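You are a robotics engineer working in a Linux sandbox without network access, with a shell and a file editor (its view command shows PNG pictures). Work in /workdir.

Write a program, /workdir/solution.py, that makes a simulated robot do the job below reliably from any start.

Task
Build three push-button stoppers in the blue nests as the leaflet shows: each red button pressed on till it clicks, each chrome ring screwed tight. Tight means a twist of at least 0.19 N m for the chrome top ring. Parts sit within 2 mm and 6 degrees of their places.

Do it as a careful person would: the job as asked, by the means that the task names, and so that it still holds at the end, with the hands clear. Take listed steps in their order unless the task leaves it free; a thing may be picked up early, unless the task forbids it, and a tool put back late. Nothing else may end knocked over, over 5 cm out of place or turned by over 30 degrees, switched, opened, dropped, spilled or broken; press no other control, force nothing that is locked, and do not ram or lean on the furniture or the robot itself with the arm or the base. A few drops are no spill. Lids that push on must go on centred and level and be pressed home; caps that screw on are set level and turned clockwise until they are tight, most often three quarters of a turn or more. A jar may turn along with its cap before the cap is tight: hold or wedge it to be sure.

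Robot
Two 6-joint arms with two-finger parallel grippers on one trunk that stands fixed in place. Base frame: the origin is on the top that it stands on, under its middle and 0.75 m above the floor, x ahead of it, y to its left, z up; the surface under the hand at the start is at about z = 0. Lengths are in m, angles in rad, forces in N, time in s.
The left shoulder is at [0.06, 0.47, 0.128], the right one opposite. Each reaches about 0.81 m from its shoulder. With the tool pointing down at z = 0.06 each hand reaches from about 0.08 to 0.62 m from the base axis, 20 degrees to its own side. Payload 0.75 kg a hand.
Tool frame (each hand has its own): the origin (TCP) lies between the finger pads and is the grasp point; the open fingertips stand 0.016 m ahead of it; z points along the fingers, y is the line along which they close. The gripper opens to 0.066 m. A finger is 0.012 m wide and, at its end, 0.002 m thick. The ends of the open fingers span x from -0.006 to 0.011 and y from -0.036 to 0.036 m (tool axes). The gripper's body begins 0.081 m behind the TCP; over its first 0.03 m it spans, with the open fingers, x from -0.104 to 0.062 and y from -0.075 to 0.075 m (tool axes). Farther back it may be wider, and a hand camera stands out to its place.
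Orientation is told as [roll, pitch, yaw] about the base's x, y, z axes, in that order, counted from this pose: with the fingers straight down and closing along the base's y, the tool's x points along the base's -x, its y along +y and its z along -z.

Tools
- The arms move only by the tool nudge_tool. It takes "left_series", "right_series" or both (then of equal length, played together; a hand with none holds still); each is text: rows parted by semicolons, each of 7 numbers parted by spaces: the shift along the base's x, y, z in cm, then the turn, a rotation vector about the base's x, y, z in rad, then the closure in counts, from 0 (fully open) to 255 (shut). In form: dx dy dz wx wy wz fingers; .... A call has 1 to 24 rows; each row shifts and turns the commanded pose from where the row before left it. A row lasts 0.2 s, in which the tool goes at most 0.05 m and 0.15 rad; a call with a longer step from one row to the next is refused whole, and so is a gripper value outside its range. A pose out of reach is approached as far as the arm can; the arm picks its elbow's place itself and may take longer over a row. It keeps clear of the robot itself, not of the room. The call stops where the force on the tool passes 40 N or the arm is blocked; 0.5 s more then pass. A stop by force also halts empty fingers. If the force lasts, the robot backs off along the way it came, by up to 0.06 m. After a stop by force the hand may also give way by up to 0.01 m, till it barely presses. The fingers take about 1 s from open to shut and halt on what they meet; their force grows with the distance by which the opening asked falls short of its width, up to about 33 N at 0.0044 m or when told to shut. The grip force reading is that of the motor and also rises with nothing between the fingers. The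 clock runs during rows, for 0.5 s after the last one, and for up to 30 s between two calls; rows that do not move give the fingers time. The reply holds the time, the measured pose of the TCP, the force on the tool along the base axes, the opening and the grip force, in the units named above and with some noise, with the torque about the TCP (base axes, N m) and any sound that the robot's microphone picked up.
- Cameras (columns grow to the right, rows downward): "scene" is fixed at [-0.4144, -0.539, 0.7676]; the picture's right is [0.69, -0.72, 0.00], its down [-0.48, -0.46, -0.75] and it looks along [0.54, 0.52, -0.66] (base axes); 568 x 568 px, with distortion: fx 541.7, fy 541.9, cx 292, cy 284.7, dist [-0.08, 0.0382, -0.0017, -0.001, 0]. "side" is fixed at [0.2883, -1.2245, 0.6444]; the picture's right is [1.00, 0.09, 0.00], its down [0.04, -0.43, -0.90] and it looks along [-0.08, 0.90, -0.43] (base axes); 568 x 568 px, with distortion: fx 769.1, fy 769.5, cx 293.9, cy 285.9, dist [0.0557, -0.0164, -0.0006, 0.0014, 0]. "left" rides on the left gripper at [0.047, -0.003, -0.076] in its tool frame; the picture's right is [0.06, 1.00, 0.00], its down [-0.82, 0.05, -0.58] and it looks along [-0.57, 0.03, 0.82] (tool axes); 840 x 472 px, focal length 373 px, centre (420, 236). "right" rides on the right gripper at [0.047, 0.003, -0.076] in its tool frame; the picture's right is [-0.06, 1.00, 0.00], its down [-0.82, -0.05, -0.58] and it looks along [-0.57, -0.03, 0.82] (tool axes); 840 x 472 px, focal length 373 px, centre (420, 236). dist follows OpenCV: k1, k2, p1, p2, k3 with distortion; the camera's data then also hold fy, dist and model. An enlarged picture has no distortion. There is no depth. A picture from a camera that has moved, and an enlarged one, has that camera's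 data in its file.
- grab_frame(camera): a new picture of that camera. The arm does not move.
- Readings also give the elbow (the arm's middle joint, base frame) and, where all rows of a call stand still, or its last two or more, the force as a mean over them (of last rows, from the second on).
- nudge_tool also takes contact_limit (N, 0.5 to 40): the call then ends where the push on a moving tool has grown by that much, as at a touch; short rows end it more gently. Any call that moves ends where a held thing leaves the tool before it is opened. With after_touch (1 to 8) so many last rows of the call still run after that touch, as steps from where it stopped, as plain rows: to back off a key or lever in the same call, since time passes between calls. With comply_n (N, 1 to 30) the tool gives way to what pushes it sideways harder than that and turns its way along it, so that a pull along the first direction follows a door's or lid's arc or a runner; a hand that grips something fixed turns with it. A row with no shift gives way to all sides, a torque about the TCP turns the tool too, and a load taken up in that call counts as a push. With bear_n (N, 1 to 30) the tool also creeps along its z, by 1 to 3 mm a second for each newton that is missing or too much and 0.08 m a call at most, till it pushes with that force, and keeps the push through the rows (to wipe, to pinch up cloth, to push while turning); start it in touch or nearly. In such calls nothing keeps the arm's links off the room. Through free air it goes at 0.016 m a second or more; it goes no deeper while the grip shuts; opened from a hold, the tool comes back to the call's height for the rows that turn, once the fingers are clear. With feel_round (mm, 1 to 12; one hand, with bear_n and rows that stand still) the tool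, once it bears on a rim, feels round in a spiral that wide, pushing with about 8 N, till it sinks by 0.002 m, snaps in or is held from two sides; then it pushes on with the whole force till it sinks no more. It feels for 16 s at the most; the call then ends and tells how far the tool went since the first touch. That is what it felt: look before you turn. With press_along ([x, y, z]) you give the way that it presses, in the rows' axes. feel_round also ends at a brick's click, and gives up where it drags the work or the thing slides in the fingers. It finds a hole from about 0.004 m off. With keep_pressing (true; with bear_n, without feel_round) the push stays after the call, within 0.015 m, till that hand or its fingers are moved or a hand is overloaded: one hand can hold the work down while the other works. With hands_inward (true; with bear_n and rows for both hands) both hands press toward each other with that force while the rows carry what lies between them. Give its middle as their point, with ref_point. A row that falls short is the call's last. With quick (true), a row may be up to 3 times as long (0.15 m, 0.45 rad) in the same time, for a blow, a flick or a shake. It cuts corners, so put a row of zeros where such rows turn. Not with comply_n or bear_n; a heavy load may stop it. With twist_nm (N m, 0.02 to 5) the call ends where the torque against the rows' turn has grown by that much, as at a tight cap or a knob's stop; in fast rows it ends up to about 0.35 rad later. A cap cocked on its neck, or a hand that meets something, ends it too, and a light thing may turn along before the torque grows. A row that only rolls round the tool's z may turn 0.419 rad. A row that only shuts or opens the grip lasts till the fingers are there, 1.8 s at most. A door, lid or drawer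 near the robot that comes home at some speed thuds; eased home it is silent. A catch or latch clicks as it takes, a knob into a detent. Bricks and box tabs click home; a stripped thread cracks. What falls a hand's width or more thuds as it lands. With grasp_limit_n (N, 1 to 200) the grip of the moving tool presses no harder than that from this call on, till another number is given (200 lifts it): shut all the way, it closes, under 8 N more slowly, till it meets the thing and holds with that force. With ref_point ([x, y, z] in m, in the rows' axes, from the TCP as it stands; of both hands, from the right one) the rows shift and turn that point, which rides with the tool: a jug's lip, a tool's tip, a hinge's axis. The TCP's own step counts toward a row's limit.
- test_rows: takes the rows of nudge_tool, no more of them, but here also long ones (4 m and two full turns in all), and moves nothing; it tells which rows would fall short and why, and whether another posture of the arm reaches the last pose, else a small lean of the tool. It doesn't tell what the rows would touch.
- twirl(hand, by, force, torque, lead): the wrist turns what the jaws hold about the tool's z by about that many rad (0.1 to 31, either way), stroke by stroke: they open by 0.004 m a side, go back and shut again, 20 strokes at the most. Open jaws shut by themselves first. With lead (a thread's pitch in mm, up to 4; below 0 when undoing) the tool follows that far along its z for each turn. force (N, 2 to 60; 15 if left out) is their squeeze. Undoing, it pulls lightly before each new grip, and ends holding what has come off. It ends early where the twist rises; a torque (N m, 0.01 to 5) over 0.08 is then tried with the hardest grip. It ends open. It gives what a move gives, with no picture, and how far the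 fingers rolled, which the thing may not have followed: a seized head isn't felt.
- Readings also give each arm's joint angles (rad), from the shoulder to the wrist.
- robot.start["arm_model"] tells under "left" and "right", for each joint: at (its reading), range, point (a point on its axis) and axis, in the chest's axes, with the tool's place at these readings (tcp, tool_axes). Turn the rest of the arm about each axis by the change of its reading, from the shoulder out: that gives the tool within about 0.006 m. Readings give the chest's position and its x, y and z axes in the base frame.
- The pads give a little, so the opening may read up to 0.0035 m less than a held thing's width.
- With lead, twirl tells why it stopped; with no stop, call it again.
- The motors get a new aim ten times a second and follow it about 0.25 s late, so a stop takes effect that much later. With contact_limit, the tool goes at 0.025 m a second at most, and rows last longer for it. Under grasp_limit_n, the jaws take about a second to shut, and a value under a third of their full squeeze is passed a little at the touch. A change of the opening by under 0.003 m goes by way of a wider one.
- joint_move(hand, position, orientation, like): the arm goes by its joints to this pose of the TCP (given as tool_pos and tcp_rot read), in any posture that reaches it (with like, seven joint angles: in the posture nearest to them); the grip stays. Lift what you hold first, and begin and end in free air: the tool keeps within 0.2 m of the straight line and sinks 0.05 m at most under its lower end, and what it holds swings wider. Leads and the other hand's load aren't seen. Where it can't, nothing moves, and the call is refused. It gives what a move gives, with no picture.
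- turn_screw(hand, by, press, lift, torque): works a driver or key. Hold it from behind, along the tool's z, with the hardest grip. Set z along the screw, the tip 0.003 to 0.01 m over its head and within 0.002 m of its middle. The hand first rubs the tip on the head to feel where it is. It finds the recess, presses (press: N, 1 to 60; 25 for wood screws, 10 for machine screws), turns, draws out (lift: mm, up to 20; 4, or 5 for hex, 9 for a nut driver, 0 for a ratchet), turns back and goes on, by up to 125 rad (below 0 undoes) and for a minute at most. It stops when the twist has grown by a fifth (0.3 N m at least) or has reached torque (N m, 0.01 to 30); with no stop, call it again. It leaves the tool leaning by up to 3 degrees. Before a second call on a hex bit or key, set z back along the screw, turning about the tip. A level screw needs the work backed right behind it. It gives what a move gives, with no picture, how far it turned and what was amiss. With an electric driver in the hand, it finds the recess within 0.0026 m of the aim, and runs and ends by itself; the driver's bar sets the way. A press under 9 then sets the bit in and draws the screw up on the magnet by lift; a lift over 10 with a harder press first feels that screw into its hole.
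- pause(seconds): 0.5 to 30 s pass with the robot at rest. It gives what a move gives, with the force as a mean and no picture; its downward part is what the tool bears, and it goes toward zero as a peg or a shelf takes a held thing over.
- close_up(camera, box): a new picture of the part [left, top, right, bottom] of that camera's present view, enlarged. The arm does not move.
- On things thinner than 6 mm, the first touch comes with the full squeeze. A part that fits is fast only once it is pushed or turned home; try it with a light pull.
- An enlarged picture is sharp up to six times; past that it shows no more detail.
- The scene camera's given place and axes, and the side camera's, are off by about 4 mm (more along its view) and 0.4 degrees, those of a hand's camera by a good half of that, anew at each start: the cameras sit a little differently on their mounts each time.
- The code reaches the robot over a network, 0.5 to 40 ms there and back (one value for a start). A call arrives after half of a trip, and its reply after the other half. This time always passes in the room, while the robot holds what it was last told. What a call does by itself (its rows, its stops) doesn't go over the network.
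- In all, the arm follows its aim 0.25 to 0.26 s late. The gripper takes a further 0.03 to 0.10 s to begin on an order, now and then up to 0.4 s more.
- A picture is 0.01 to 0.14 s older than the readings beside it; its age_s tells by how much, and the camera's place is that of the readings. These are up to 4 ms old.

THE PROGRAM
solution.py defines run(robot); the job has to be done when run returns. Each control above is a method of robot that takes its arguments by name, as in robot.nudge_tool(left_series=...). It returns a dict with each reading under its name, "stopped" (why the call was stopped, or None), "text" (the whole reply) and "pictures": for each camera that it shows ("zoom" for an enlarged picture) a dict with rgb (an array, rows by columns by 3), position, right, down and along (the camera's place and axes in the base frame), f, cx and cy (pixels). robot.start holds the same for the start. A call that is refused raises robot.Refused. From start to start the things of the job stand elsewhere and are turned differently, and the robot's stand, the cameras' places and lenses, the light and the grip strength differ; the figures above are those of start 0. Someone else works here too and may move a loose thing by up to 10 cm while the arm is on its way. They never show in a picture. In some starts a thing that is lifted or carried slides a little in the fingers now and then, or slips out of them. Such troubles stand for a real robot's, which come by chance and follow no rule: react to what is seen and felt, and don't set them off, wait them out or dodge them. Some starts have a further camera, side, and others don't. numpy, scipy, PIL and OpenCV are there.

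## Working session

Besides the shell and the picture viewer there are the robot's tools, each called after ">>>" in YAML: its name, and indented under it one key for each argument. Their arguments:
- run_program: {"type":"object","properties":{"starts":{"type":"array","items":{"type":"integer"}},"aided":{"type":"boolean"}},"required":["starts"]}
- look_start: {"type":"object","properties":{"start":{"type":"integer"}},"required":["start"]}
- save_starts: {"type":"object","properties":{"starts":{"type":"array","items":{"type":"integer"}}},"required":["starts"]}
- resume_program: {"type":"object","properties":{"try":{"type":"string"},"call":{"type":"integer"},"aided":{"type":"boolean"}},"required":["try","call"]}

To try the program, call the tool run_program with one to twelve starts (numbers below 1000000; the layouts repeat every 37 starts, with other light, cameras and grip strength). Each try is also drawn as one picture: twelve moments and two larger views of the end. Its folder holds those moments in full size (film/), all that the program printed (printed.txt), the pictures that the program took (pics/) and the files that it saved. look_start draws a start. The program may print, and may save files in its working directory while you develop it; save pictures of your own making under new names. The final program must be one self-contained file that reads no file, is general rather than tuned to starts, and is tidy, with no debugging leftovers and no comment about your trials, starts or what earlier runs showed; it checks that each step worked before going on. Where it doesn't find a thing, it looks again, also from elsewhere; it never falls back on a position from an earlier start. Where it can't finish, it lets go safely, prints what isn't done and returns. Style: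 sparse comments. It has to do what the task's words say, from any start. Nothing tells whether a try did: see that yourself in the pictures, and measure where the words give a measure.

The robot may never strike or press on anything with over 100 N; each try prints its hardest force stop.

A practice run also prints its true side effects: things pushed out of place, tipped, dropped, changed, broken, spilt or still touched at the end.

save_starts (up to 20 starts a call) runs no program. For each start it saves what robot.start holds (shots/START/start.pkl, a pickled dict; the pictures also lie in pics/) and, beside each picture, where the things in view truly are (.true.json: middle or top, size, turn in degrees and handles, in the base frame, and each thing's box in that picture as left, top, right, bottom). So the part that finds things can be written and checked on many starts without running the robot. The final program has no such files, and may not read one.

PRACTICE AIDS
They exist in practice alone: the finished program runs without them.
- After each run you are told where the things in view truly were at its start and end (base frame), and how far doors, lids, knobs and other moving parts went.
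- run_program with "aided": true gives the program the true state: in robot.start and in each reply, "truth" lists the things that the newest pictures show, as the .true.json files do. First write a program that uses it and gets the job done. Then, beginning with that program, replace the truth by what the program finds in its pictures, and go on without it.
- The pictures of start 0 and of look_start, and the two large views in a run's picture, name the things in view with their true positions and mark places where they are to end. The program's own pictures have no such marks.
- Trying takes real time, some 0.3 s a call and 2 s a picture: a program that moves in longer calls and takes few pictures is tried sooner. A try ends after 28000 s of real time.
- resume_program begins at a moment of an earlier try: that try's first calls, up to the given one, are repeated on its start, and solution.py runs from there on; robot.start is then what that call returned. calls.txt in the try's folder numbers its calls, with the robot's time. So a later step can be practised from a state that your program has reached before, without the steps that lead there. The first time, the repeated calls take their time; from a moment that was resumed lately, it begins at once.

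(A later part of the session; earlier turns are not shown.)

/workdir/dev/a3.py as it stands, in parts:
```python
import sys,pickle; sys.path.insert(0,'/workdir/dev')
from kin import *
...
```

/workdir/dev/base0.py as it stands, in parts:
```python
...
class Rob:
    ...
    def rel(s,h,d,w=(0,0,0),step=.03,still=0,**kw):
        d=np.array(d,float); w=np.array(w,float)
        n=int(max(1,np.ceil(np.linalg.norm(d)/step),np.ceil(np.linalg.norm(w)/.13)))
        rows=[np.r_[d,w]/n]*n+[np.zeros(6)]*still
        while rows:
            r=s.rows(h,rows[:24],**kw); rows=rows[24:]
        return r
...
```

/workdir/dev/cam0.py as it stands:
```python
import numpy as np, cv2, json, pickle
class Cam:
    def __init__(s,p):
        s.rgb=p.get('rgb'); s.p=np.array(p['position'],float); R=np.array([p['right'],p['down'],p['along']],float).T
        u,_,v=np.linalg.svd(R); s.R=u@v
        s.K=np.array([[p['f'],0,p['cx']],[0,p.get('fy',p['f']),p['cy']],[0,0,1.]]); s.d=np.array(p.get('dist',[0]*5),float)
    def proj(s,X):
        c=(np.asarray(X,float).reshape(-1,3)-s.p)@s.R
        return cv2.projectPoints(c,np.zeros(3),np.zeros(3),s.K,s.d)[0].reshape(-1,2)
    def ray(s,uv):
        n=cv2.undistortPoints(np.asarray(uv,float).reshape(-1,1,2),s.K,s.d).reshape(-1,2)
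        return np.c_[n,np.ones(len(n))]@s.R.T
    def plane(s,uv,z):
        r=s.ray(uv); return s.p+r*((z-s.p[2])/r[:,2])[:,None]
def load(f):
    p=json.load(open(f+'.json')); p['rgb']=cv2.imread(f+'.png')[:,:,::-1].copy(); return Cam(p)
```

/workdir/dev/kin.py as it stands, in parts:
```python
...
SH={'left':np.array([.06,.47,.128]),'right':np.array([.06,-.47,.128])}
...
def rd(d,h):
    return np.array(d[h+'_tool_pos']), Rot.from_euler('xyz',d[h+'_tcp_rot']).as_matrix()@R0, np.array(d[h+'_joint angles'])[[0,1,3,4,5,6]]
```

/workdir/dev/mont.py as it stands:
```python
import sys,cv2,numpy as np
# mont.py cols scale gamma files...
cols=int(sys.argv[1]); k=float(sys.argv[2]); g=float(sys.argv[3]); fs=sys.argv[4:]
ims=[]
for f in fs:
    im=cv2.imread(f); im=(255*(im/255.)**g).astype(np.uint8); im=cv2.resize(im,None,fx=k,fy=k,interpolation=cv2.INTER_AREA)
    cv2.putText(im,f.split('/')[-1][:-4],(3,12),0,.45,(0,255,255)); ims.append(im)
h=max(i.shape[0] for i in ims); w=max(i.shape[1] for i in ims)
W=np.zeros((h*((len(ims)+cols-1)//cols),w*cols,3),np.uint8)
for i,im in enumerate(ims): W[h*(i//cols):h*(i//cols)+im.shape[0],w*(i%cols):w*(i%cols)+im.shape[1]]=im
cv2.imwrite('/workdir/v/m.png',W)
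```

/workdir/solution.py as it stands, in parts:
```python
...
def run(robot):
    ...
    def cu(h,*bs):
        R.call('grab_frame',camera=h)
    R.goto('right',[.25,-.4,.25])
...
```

View /workdir/v/m.png

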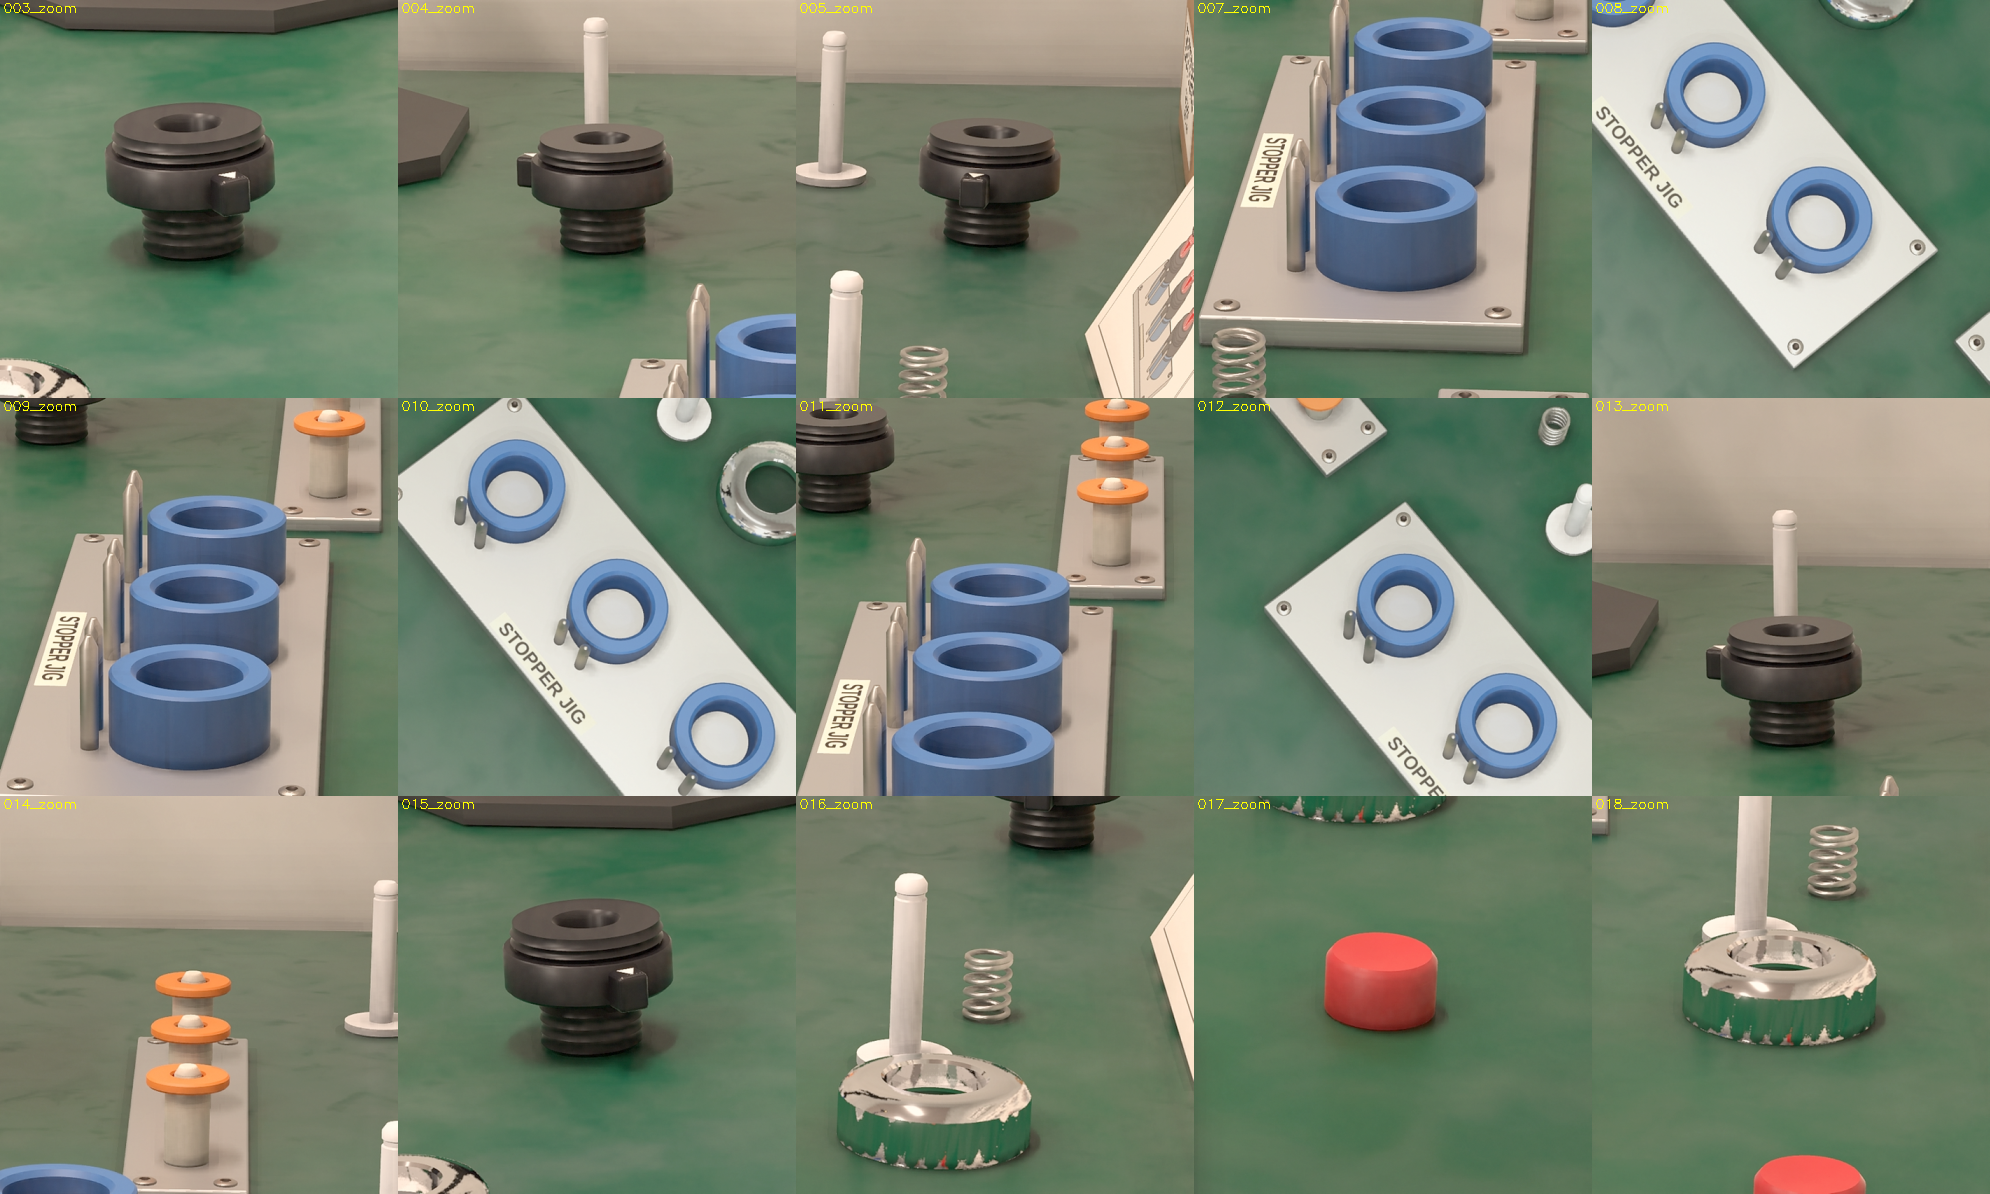

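```bash
cd /workdir; python3 - <<'EOF'
import sys; sys.path.insert(0,'dev')
from cam0 import *
def warp(f,X,z0=-.012,z1=.075,w=.04,k=7000):
    c=load('runs/006_start2/pics/'+f); X=np.array(X+[0.]); v=X-c.p; v[2]=0; v/=np.linalg.norm(v); u=np.array([v[1],-v[0],0])
    a,z=np.meshgrid(np.arange(-w,w,1/k),np.arange(z1,z0,-1/k))
    uv=c.proj(X+a[...,None]*u+z[...,None]*[0,0,1]).reshape(*a.shape,2).astype(np.float32)
    im=cv2.remap(c.rgb[:,:,::-1],uv[...,0],uv[...,1],cv2.INTER_CUBIC); im=(255*(im/255.)**.7).astype(np.uint8)
    for zz in np.arange(-.01,z1,.005):
        y=int((z1-zz)*k); 
        for aa in np.arange(-w,w,.005): cv2.circle(im,(int((aa+w)*k),y),1,(0,255,255),-1)
        cv2.putText(im,'%d'%round(zz*1000),(0,y),0,.4,(255,255,255))
    print(f,'elev',np.degrees(np.arctan2(c.p[2]-.02,np.linalg.norm((X-c.p)[:2]))))
    return im
ims=[warp('003_zoom',[.13,.1]),warp('016_zoom',[.432,.086]),warp('007_zoom',[.322,-.054]),warp('018_zoom',[.438,.022]),warp('014_zoom',[.365,.23]),warp('017_zoom',[.437,-.139])]
cv2.imwrite('v/m.png',np.vstack([np.hstack(ims[:3]),np.hstack(ims[3:])]))
EOF
```

```text
003_zoom elev 17.444915419791574
016_zoom elev 18.07167156190759
007_zoom elev 20.668854070041412
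018_zoom elev 19.16472778322215
014_zoom elev 16.01298373853721
017_zoom elev 22.59077309544371
```

View /workdir/v/m.png

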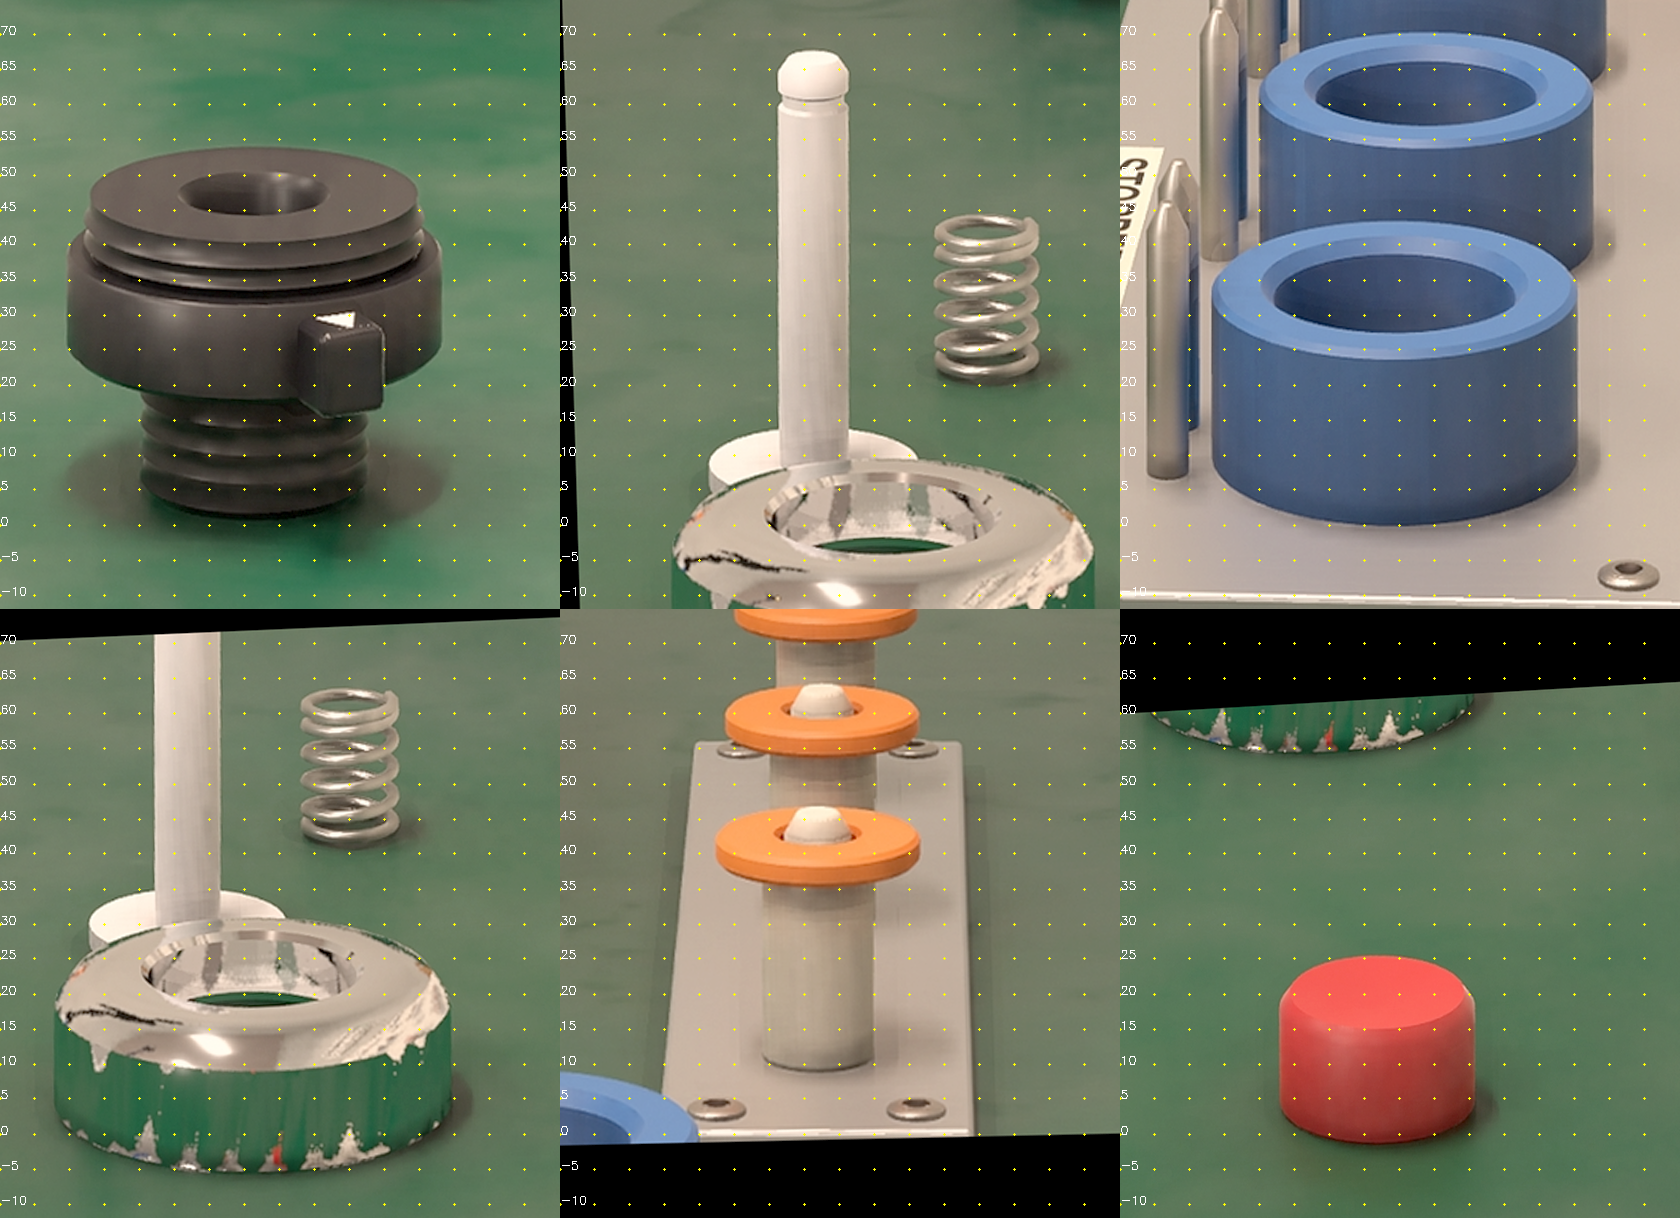

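```bash
cd /workdir
python3 dev/mont.py 4 .55 1 $(for i in 1 2 3 5 7 8 9 10 12 13 15 17 18 19 6 11; do if [ $((i%2)) = 0 ]; then echo shots/$i/pics/000_left.png; else echo shots/$i/pics/000_right.png; fi; done)
```

```text
(no output)
```

View /workdir/v/m.png

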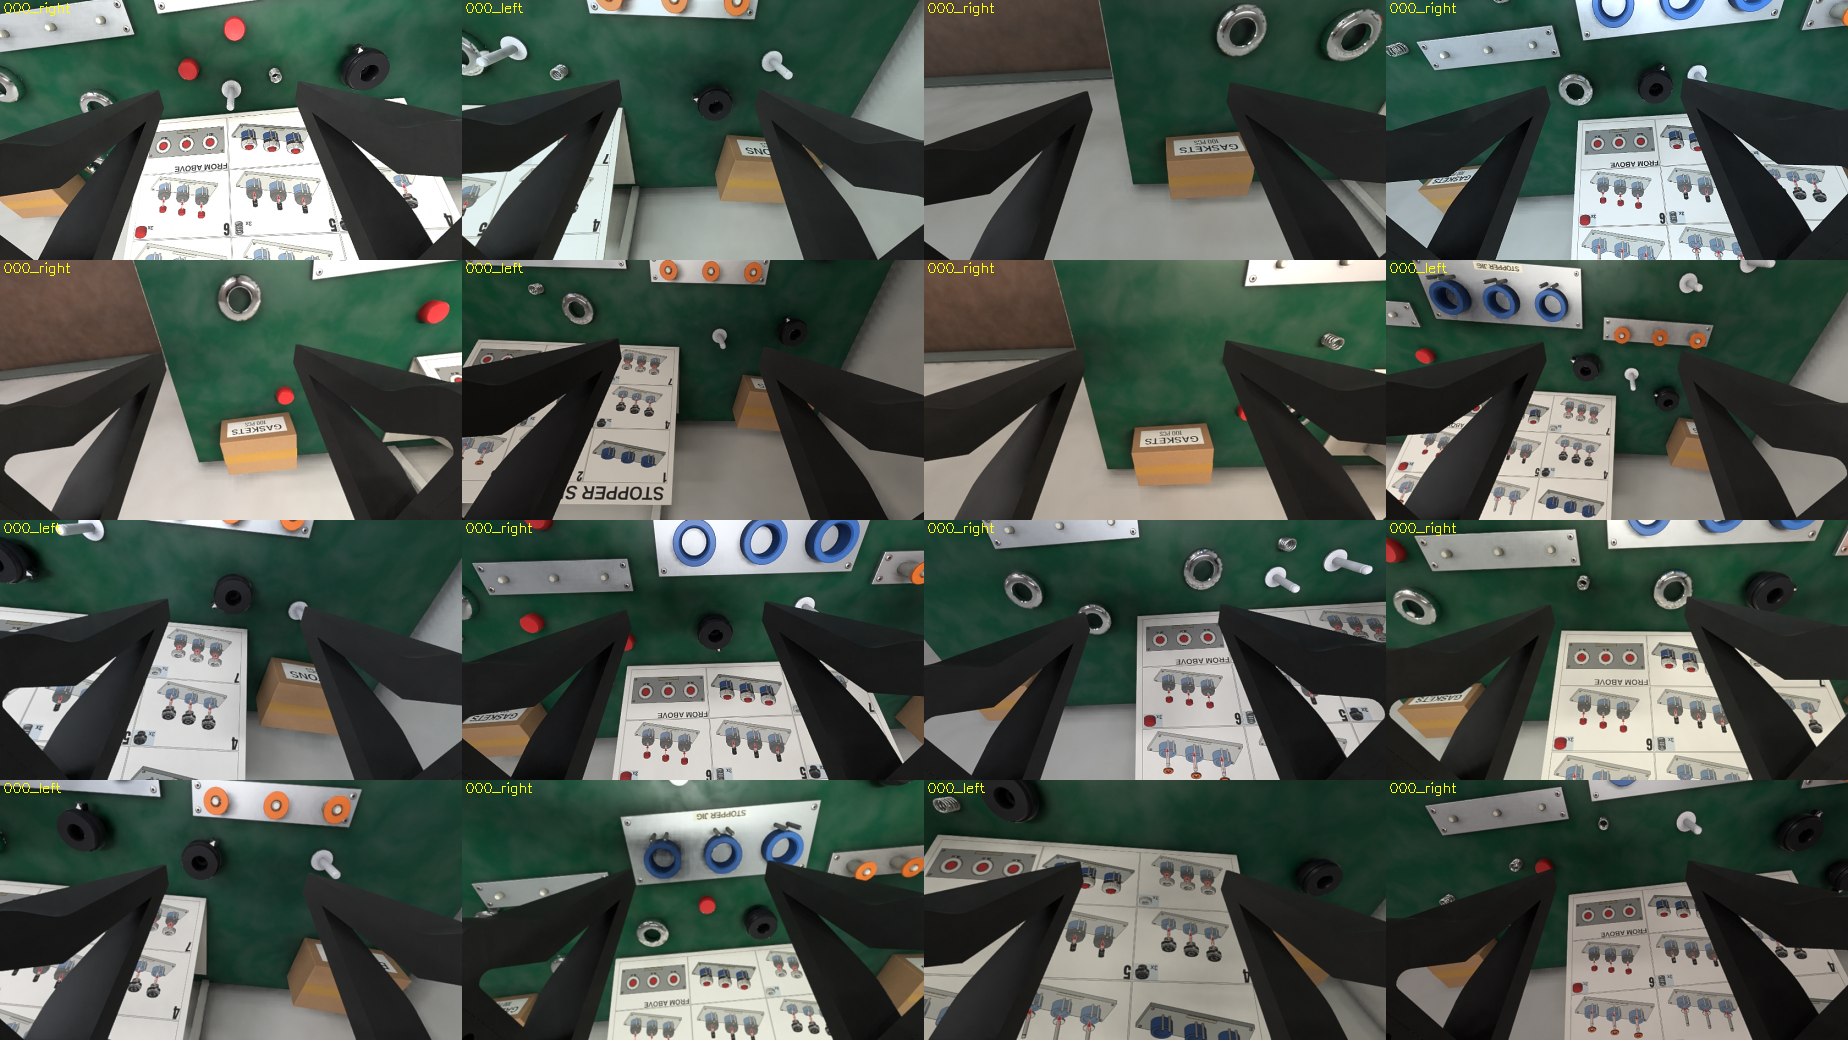

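```bash
cd /workdir; cat > dev/jig0.py <<'EOF'
import sys,glob; sys.path.insert(0,'/workdir/dev')
from cam0 import *
from kin import *
from scipy.optimize import least_squares
TH=np.linspace(0,2*np.pi,72,endpoint=False)
def circ(c,r,z): return np.c_[c[0]+r*np.cos(TH),c[1]+r*np.sin(TH),np.full(len(TH),z)]
def proj(c,X,p=None,R=None):
    v=(X-(c.p if p is None else p))@(c.R if R is None else R); return v[:,:2]/np.maximum(v[:,2:],.01)*c.K[0,0]+c.K[:2,2]
def hull(c,X,step=4):
    uv=proj(c,X); i=cv2.convexHull(uv.astype(np.float32),returnPoints=False).ravel(); i=np.r_[i,i[0]]
    s=np.r_[0,np.cumsum(np.linalg.norm(np.diff(uv[i],axis=0),axis=1))]; t=np.linspace(0,s[-1],min(int(s[-1]/step),200),endpoint=False)+.5
    k=np.clip(np.searchsorted(s,t)-1,0,len(s)-2); f=((t-s[k])/(s[k+1]-s[k]))[:,None]
    d=uv[i[k+1]]-uv[i[k]]; n=np.c_[d[:,1],-d[:,0]]; n/=np.linalg.norm(n,axis=1)[:,None]
    return X[i[k]]*(1-f)+X[i[k+1]]*f,n
def inside(uv,poly): return np.array([cv2.pointPolygonTest(poly.astype(np.float32),tuple(map(float,u)),True) for u in uv])
def sm(x,a,b): return np.clip((x-a)/(b-a),0,1)
def classes(rgb):
    r,g,b=cv2.GaussianBlur(rgb.astype(np.float32),(0,0),.7).transpose(2,0,1)
    s=r+g+b+20
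    return dict(blue=sm((b-r)/s,.10,.22)*sm((b-g)/s,.02,.08),green=sm((g-r)/s,.06,.14)*sm((g-b)/s,0,.04),dark=sm(-np.maximum(g,b),-50,-35)*sm(-abs(g-r)/s,-.08,-.04))
def edges(c,X,n,ins,out,L):
    s=np.arange(-L-4,L+4.01,.5); uv=proj(c,X); P=(uv[:,None]+n[:,None]*s[None,:,None]-.5).astype(np.float32)
    g=lambda im:cv2.remap(im,P[...,0],P[...,1],cv2.INTER_LINEAR)
    I=g(c.f32); G=np.linalg.norm(I[:,9:-7]-I[:,7:-9],axis=2)
    a,b=g(ins),g(out); m=len(s)-16
    gate=(a[:,2:2+m]+a[:,4:4+m])*(b[:,12:12+m]+b[:,14:14+m])/4
    S=G*gate; k=np.clip(S.argmax(1),1,m-2); i=np.arange(len(k))
    for _ in range(2): k=np.clip(k+np.argmax([G[i,k-1],G[i,k],G[i,k+1]],0)-1,1,m-2)
    y0,y1,y2=G[i,k-1],G[i,k],G[i,k+1]; d=s[8+k]+.5*np.clip(.5*(y0-y2)/np.minimum(y0-2*y1+y2,-1e-6),-1,1)
    H,W=c.rgb.shape[:2]; ok=(gate[i,k]>.5)&(y1>4)&(uv[:,0]>5)&(uv[:,0]<W-5)&(uv[:,1]>5)&(uv[:,1]<H-5)
    return uv+n*d[:,None],ok
def jigmodel(c,J,geo):
    pitch,ro,zt,ri,x0,x1,hl=geo; out=[]
    for k in(-1,0,1):
        cc=J+[0,k*pitch]
        X,n=hull(c,np.r_[circ(cc,ro,.008),circ(cc,ro,zt-.001),circ(cc,ro-.001,zt)]); out.append((X,n,'blue','nb'))
        A,B=circ(cc,ri,.008),circ(cc,ri,zt-.002)
        for U,V in((A,B),(B,A)):
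            X,n=hull(c,U); m=inside(proj(c,X),proj(c,V))>2
            if m.any(): out.append((X[m],-n[m],'blue','nb'))
    X,n=hull(c,np.array([[J[0]+x,J[1]+y,z] for x in(x0,x1) for y in(-hl,hl) for z in(0,.0075)]),6); out.append((X,n,'ng','green'))
    return out
GEO=np.array([.084,.026,.032,.0172,-.057,.043,.135])
def fitjig(c,J,geo=GEO):
    c.f32=c.rgb.astype(np.float32); C=classes(c.rgb); C['nb']=(1-C['blue'])*(1-C['dark']); C['ng']=(1-C['green'])*(1-C['dark'])*(1-C['blue'])
    # coarse
    m=np.zeros(c.rgb.shape[:2],np.float32)
    for k in(-1,0,1):
        cc=J+[0,k*geo[0]]; cv2.fillConvexPoly(m,cv2.convexHull(proj(c,np.r_[circ(cc,.026,.008),circ(cc,.026,.032)]).astype(np.int32)),1)
        cv2.fillConvexPoly(m,cv2.convexHull(proj(c,circ(cc,.014,.02)).astype(np.int32)),0)
    m=m-cv2.blur(m,(41,41)); r=cv2.matchTemplate(cv2.copyMakeBorder(C['blue'],60,60,60,60,0),m,cv2.TM_CCORR); dy,dx=np.array(np.unravel_index(r.argmax(),r.shape))-60
    c.R=c.R@Rot.from_rotvec([dy/373,-dx/373,0]).as_matrix(); p0,R0_=c.p.copy(),c.R.copy()
    for L in(20,14,8,5,3,2,2):
        D=[]
        for X,n,a,b in jigmodel(c,J,geo):
            u,ok=edges(c,X,n,C[a],C[b],L); D.append(np.c_[X,n,u][ok])
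        D=np.vstack(D)
        f=lambda x:np.r_[((proj(c,D[:,:3],c.p+x[:3],Rot.from_rotvec(x[3:]).as_matrix()@c.R)-D[:,5:])*D[:,3:5]).sum(1),x[:3]*20,x[3:]*5]
        s=least_squares(f,np.zeros(6),loss='cauchy',f_scale=L/6,x_scale=[.1]*3+[1]*3); x=s.x
        c.p=c.p+x[:3]; c.R=Rot.from_rotvec(x[3:]).as_matrix()@c.R
    c.D=D; return len(D),np.median(abs(s.fun))
if __name__=='__main__':
    np.set_printoptions(precision=1,suppress=True,linewidth=200)
    res={}
    for run,J in(('005_start0',[.229,-.02]),('005_start1',[.279,-.02]),('005_start4',[.329,.08])):
        Lg=pickle.load(open(f'/workdir/runs/{run}/log.pkl','rb')); fs=[f for f in sorted(glob.glob(f'/workdir/runs/{run}/pics/*.png')) if '000_' not in f]
        ii=[i for i,l in enumerate(Lg) if l[0]=='grab_frame']; out=[]
        for f,i in zip(fs,ii):
            c=load(f[:-4]); p,R=c.p.copy(),c.R.copy(); h=Lg[i][1]['camera']
            try: n,e=fitjig(c,np.array(J))
            except Exception as ex: n,e=0,9
            out.append(dict(f=f,h=h,p=p,R=R,pt=c.p,Rt=c.R,n=n,e=e,q=rd(Lg[i-1][2],h),D=getattr(c,'D',None)))
            if run.endswith('0'): print(f[-13:],n,'%.2f'%e,(c.p-p)*1000,np.degrees(Rot.from_matrix(c.R@R.T).as_rotvec()).round(2).tolist())
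        res[run]=out
    pickle.dump(res,open('/workdir/dev/jigfit.pkl','wb'))
EOF
time python3 dev/jig0.py
```

```text
/006_left.png 361 0.52 [-4.7  7.9 -5.5] [-0.05, -2.15, -0.38]
/009_left.png 305 0.44 [-4.   6.5 -5.5] [0.28, -2.17, -0.27]
/014_left.png 162 0.40 [-1.1  1.9 -5.3] [1.61, -1.97, 0.26]
/017_left.png 148 0.38 [-1.2  2.4 -4.8] [1.66, -2.08, 0.27]
/022_left.png 244 0.28 [-3.6  9.5 -2.9] [-0.25, -1.58, -0.4]
/026_left.png 204 0.26 [-2.9  9.8 -2.7] [-0.31, -1.57, -0.4]
/030_left.png 354 0.43 [-2.5  6.3 -7.3] [0.26, -1.53, -0.17]
/034_left.png 381 0.46 [-2.6  6.4 -7.4] [0.24, -1.68, -0.19]
/039_left.png 46 0.07 [-8.6  4.9  2.7] [0.76, -2.22, -0.5]
/042_left.png 9 0.15 [  9.6 -17.2 -10.8] [-5.73, 13.29, -4.71]
/047_left.png 142 0.18 [-16.3   7.1  -5.4] [0.1, -3.66, -0.48]
/050_left.png 76 0.15 [-16.6   3.9  -2.9] [0.7, -3.68, -0.37]
/055_left.png 165 0.22 [-8.1  8.2  7.4] [1.12, -2.12, -0.5]
/059_left.png 160 0.19 [-6.6  8.9  8.1] [1.12, -1.85, -0.49]
/063_left.png 191 0.37 [ 8.   6.8 -3.7] [0.78, 1.37, -0.75]
/067_left.png 201 0.38 [ 9.4  7.2 -4.5] [0.81, 1.76, -0.71]
/072_left.png 337 0.45 [-5.7  4.8 -4.6] [0.55, -2.01, -0.19]
/076_left.png 318 0.35 [-5.2  2.3 -3.2] [1.03, -1.83, 0.05]
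082_right.png 338 0.50 [-4.1 12.4 -9.7] [1.05, -3.97, 2.41]
086_right.png 285 0.43 [ -3.   13.9 -10.2] [0.62, -3.84, 2.31]
090_right.png 240 0.25 [-1.7 15.3 -7.7] [0.72, -3.49, 2.46]
094_right.png 208 0.22 [-2.  14.1 -7.5] [0.99, -3.69, 2.55]
099_right.png 222 0.27 [-5.4  9.6 -6.3] [1.53, -3.89, 2.26]
102_right.png 208 0.33 [-4.1 10.4 -6.1] [1.22, -3.63, 2.32]
107_right.png 347 0.40 [ -2.   13.3 -10. ] [0.86, -2.99, 2.66]
111_right.png 357 0.39 [ -2.1  12.9 -10. ] [0.86, -3.08, 2.75]
115_right.png 11 0.09 [-46.9  20.1  15.2] [-1.86, 10.41, -15.81]
119_right.png 0 0.00 [2.3 0.  0.2] [-6.81, -2.0, -5.8]
123_right.png 101 0.18 [-15.   12.9  -9.5] [1.21, -5.48, 1.8]
127_right.png 53 0.13 [-17.1  11.1  -9. ] [1.38, -5.95, 1.86]
131_right.png 215 0.27 [-3.8 19.   2.2] [-1.17, -4.04, 2.42]
135_right.png 208 0.25 [-2.6 18.6  2.1] [-1.17, -3.87, 2.53]
139_right.png 224 0.49 [-2.9 19.  -4.2] [0.2, -2.98, 2.51]
143_right.png 215 0.56 [-1.8 18.8 -3.4] [0.08, -2.83, 2.61]
147_right.png 372 0.50 [-2.8 14.  -9.8] [0.69, -3.49, 2.47]
151_right.png 384 0.50 [-3.4 14.6 -9.6] [0.58, -3.67, 2.47]
real	0m33.869s
user	0m21.979s
sys	0m1.120s
```

```bash
cd /workdir; cat > dev/geo1.py <<'EOF'
from jig0 import *
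np.set_printoptions(precision=2,suppress=True,linewidth=200)
res=pickle.load(open('/workdir/dev/jigfit.pkl','rb'))
JJ={'005_start0':[.229,-.02],'005_start1':[.279,-.02],'005_start4':[.329,.08]}
names='ro zt ri x0 x1 hl zb zp f cx cy dy k1'.split()
for run in res:
  for hh in SH:
    J=np.array(JJ[run]); H=np.zeros((13,13)); g=np.zeros(13); E=[]
    for o in res[run]:
        if o['n']<190 or o['h']!=hh: continue
        D=o['D']; X=D[:,:3]; rel=X[:,:2]-J; k=np.clip(np.round(rel[:,1]/.084),-1,1); v=rel-np.c_[0*k,k*.084]; r=np.linalg.norm(v,axis=1); u=np.c_[v/r[:,None],0*r]
        ro=(r>.024)&(r<.027); ri=r<.02; pl=r>.03; ez=np.array([0,0,1.]); ex=np.array([1.,0,0]); ey=np.array([0,1.,0])
        w=np.clip((X[:,2]-.008)/.022,0,1)
        dX=[u*ro[:,None],ez*(w*~pl)[:,None],u*ri[:,None],ex*(pl&(rel[:,0]<-.056))[:,None],ex*(pl&(rel[:,0]>.042))[:,None],ey*(pl*(abs(rel[:,1])>.134)*np.sign(rel[:,1]))[:,None],ez*((1-w)*~pl)[:,None],ez*(pl*X[:,2]/.0075)[:,None]]
        def f(x,gp):
            Xn=X+sum(a*b for a,b in zip(gp[:8],dX))+ey*pl[:,None]*gp[11]; v=(Xn-o['pt']-x[:3])@(Rot.from_rotvec(x[3:]).as_matrix()@o['Rt'])
            n=v[:,:2]/v[:,2:]; uv=n*(1+gp[12]*(n*n).sum(1))[:,None]*(372.8+gp[8]*1000)+[420+gp[9]*1000,236+gp[10]*1000]
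            return ((uv-D[:,5:])*D[:,3:5]).sum(1)
        e=f(np.zeros(6),np.zeros(13)); A=np.array([(f(np.eye(6)[i]*1e-6,np.zeros(13))-e)/1e-6 for i in range(6)]).T; B=np.array([(f(np.zeros(6),np.eye(13)[i]*1e-6)-e)/1e-6 for i in range(13)]).T
        E.append((e,A,B))
    for use in ([0,1,2,3,4,5,11],[0,1,2,3,4,5,11,8,9,10,12]):
        W=[1/np.sqrt(1+(e/1)**2) for e,A,B in E]
        for it in range(8):
            M=[];y=[]
            for (e,A,B),w in zip(E,W):
                Q,_=np.linalg.qr(A*w[:,None]); Bw=B[:,use]*w[:,None]; M.append(Bw-Q@(Q.T@Bw)); y.append(e*w-Q@(Q.T@(e*w)))
            x=-np.linalg.lstsq(np.vstack(M),np.concatenate(y),rcond=None)[0]
            rr=[(a@x+b)/w for a,b,w in zip(M,y,W)]; W=[1/np.sqrt(1+(r/.3)**2) for r in rr]
        print(run,hh,dict(zip([names[i] for i in use],(x*1000).round(2).tolist())),np.median(abs(np.concatenate(rr))).round(3))
EOF
cd dev; python3 geo1.py
```

```text
005_start0 left {'ro': -0.28, 'zt': 0.71, 'ri': -0.72, 'x0': -0.15, 'x1': -0.92, 'hl': -0.94, 'dy': -0.13} 0.243
005_start0 left {'ro': -0.26, 'zt': 0.79, 'ri': -0.75, 'x0': 0.06, 'x1': -0.82, 'hl': -0.97, 'dy': -0.09, 'f': 3.85, 'cx': 1.63, 'cy': 5.14, 'k1': -4.81} 0.237
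005_start0 right {'ro': -0.32, 'zt': 0.75, 'ri': -0.65, 'x0': -0.25, 'x1': -0.69, 'hl': -0.74, 'dy': -0.04} 0.22
005_start0 right {'ro': -0.31, 'zt': 0.96, 'ri': -0.59, 'x0': 0.15, 'x1': -0.47, 'hl': -0.95, 'dy': -0.08, 'f': 9.78, 'cx': 0.7, 'cy': 9.78, 'k1': -2.13} 0.212
005_start1 left {'ro': -0.36, 'zt': -0.16, 'ri': -0.46, 'x0': -0.39, 'x1': -1.79, 'hl': -1.67, 'dy': -0.06} 0.194
005_start1 left {'ro': -0.36, 'zt': -0.13, 'ri': -0.46, 'x0': -0.38, 'x1': -1.79, 'hl': -1.52, 'dy': -0.02, 'f': -3.53, 'cx': -0.73, 'cy': 0.7, 'k1': -3.01} 0.191
005_start1 right {'ro': -0.38, 'zt': -0.02, 'ri': -0.43, 'x0': -0.33, 'x1': -1.64, 'hl': -1.57, 'dy': 0.03} 0.196
005_start1 right {'ro': -0.35, 'zt': 0.09, 'ri': -0.5, 'x0': -0.52, 'x1': -1.56, 'hl': -1.12, 'dy': 0.05, 'f': -8.25, 'cx': 0.66, 'cy': -3.81, 'k1': -3.75} 0.212
005_start4 left {'ro': -0.43, 'zt': 0.91, 'ri': -0.42, 'x0': -0.3, 'x1': -0.66, 'hl': -0.81, 'dy': 0.1} 0.211
005_start4 left {'ro': -0.41, 'zt': 0.69, 'ri': -0.44, 'x0': -0.61, 'x1': -0.74, 'hl': -0.76, 'dy': 0.05, 'f': -6.33, 'cx': 1.83, 'cy': -4.69, 'k1': 1.54} 0.216
005_start4 right {'ro': -0.42, 'zt': -0.21, 'ri': -0.32, 'x0': -0.62, 'x1': -1.83, 'hl': -1.58, 'dy': -0.1} 0.152
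005_start4 right {'ro': -0.42, 'zt': -0.22, 'ri': -0.33, 'x0': -0.63, 'x1': -1.83, 'hl': -1.51, 'dy': -0.06, 'f': -2.96, 'cx': 0.88, 'cy': -1.38, 'k1': -0.95} 0.153
```

```bash
cd /workdir/dev; python3 - <<'EOF'
from jig0 import *
res=pickle.load(open('/workdir/dev/jigfit.pkl','rb'))
ims=[]
for run,i in(('005_start0',6),('005_start1',0),('005_start4',18)):
    o=res[run][i]; c=load(o['f'][:-4]); c.p,c.R=o['pt'],o['Rt']; k=2.3
    im=cv2.resize(c.rgb[:230,:,::-1],None,fx=k,fy=k,interpolation=cv2.INTER_CUBIC)
    for u,v in zip(proj(c,o['D'][:,:3]),o['D'][:,5:]):
        cv2.circle(im,(int(u[0]*k),int(u[1]*k)),1,(0,0,255),-1); im[int(min(v[1]*k,im.shape[0]-1)),int(v[0]*k)]=(0,255,255)
    ims.append(im)
cv2.imwrite('/workdir/v/m.png',np.vstack(ims))
EOF
```

```text
(no output)
```

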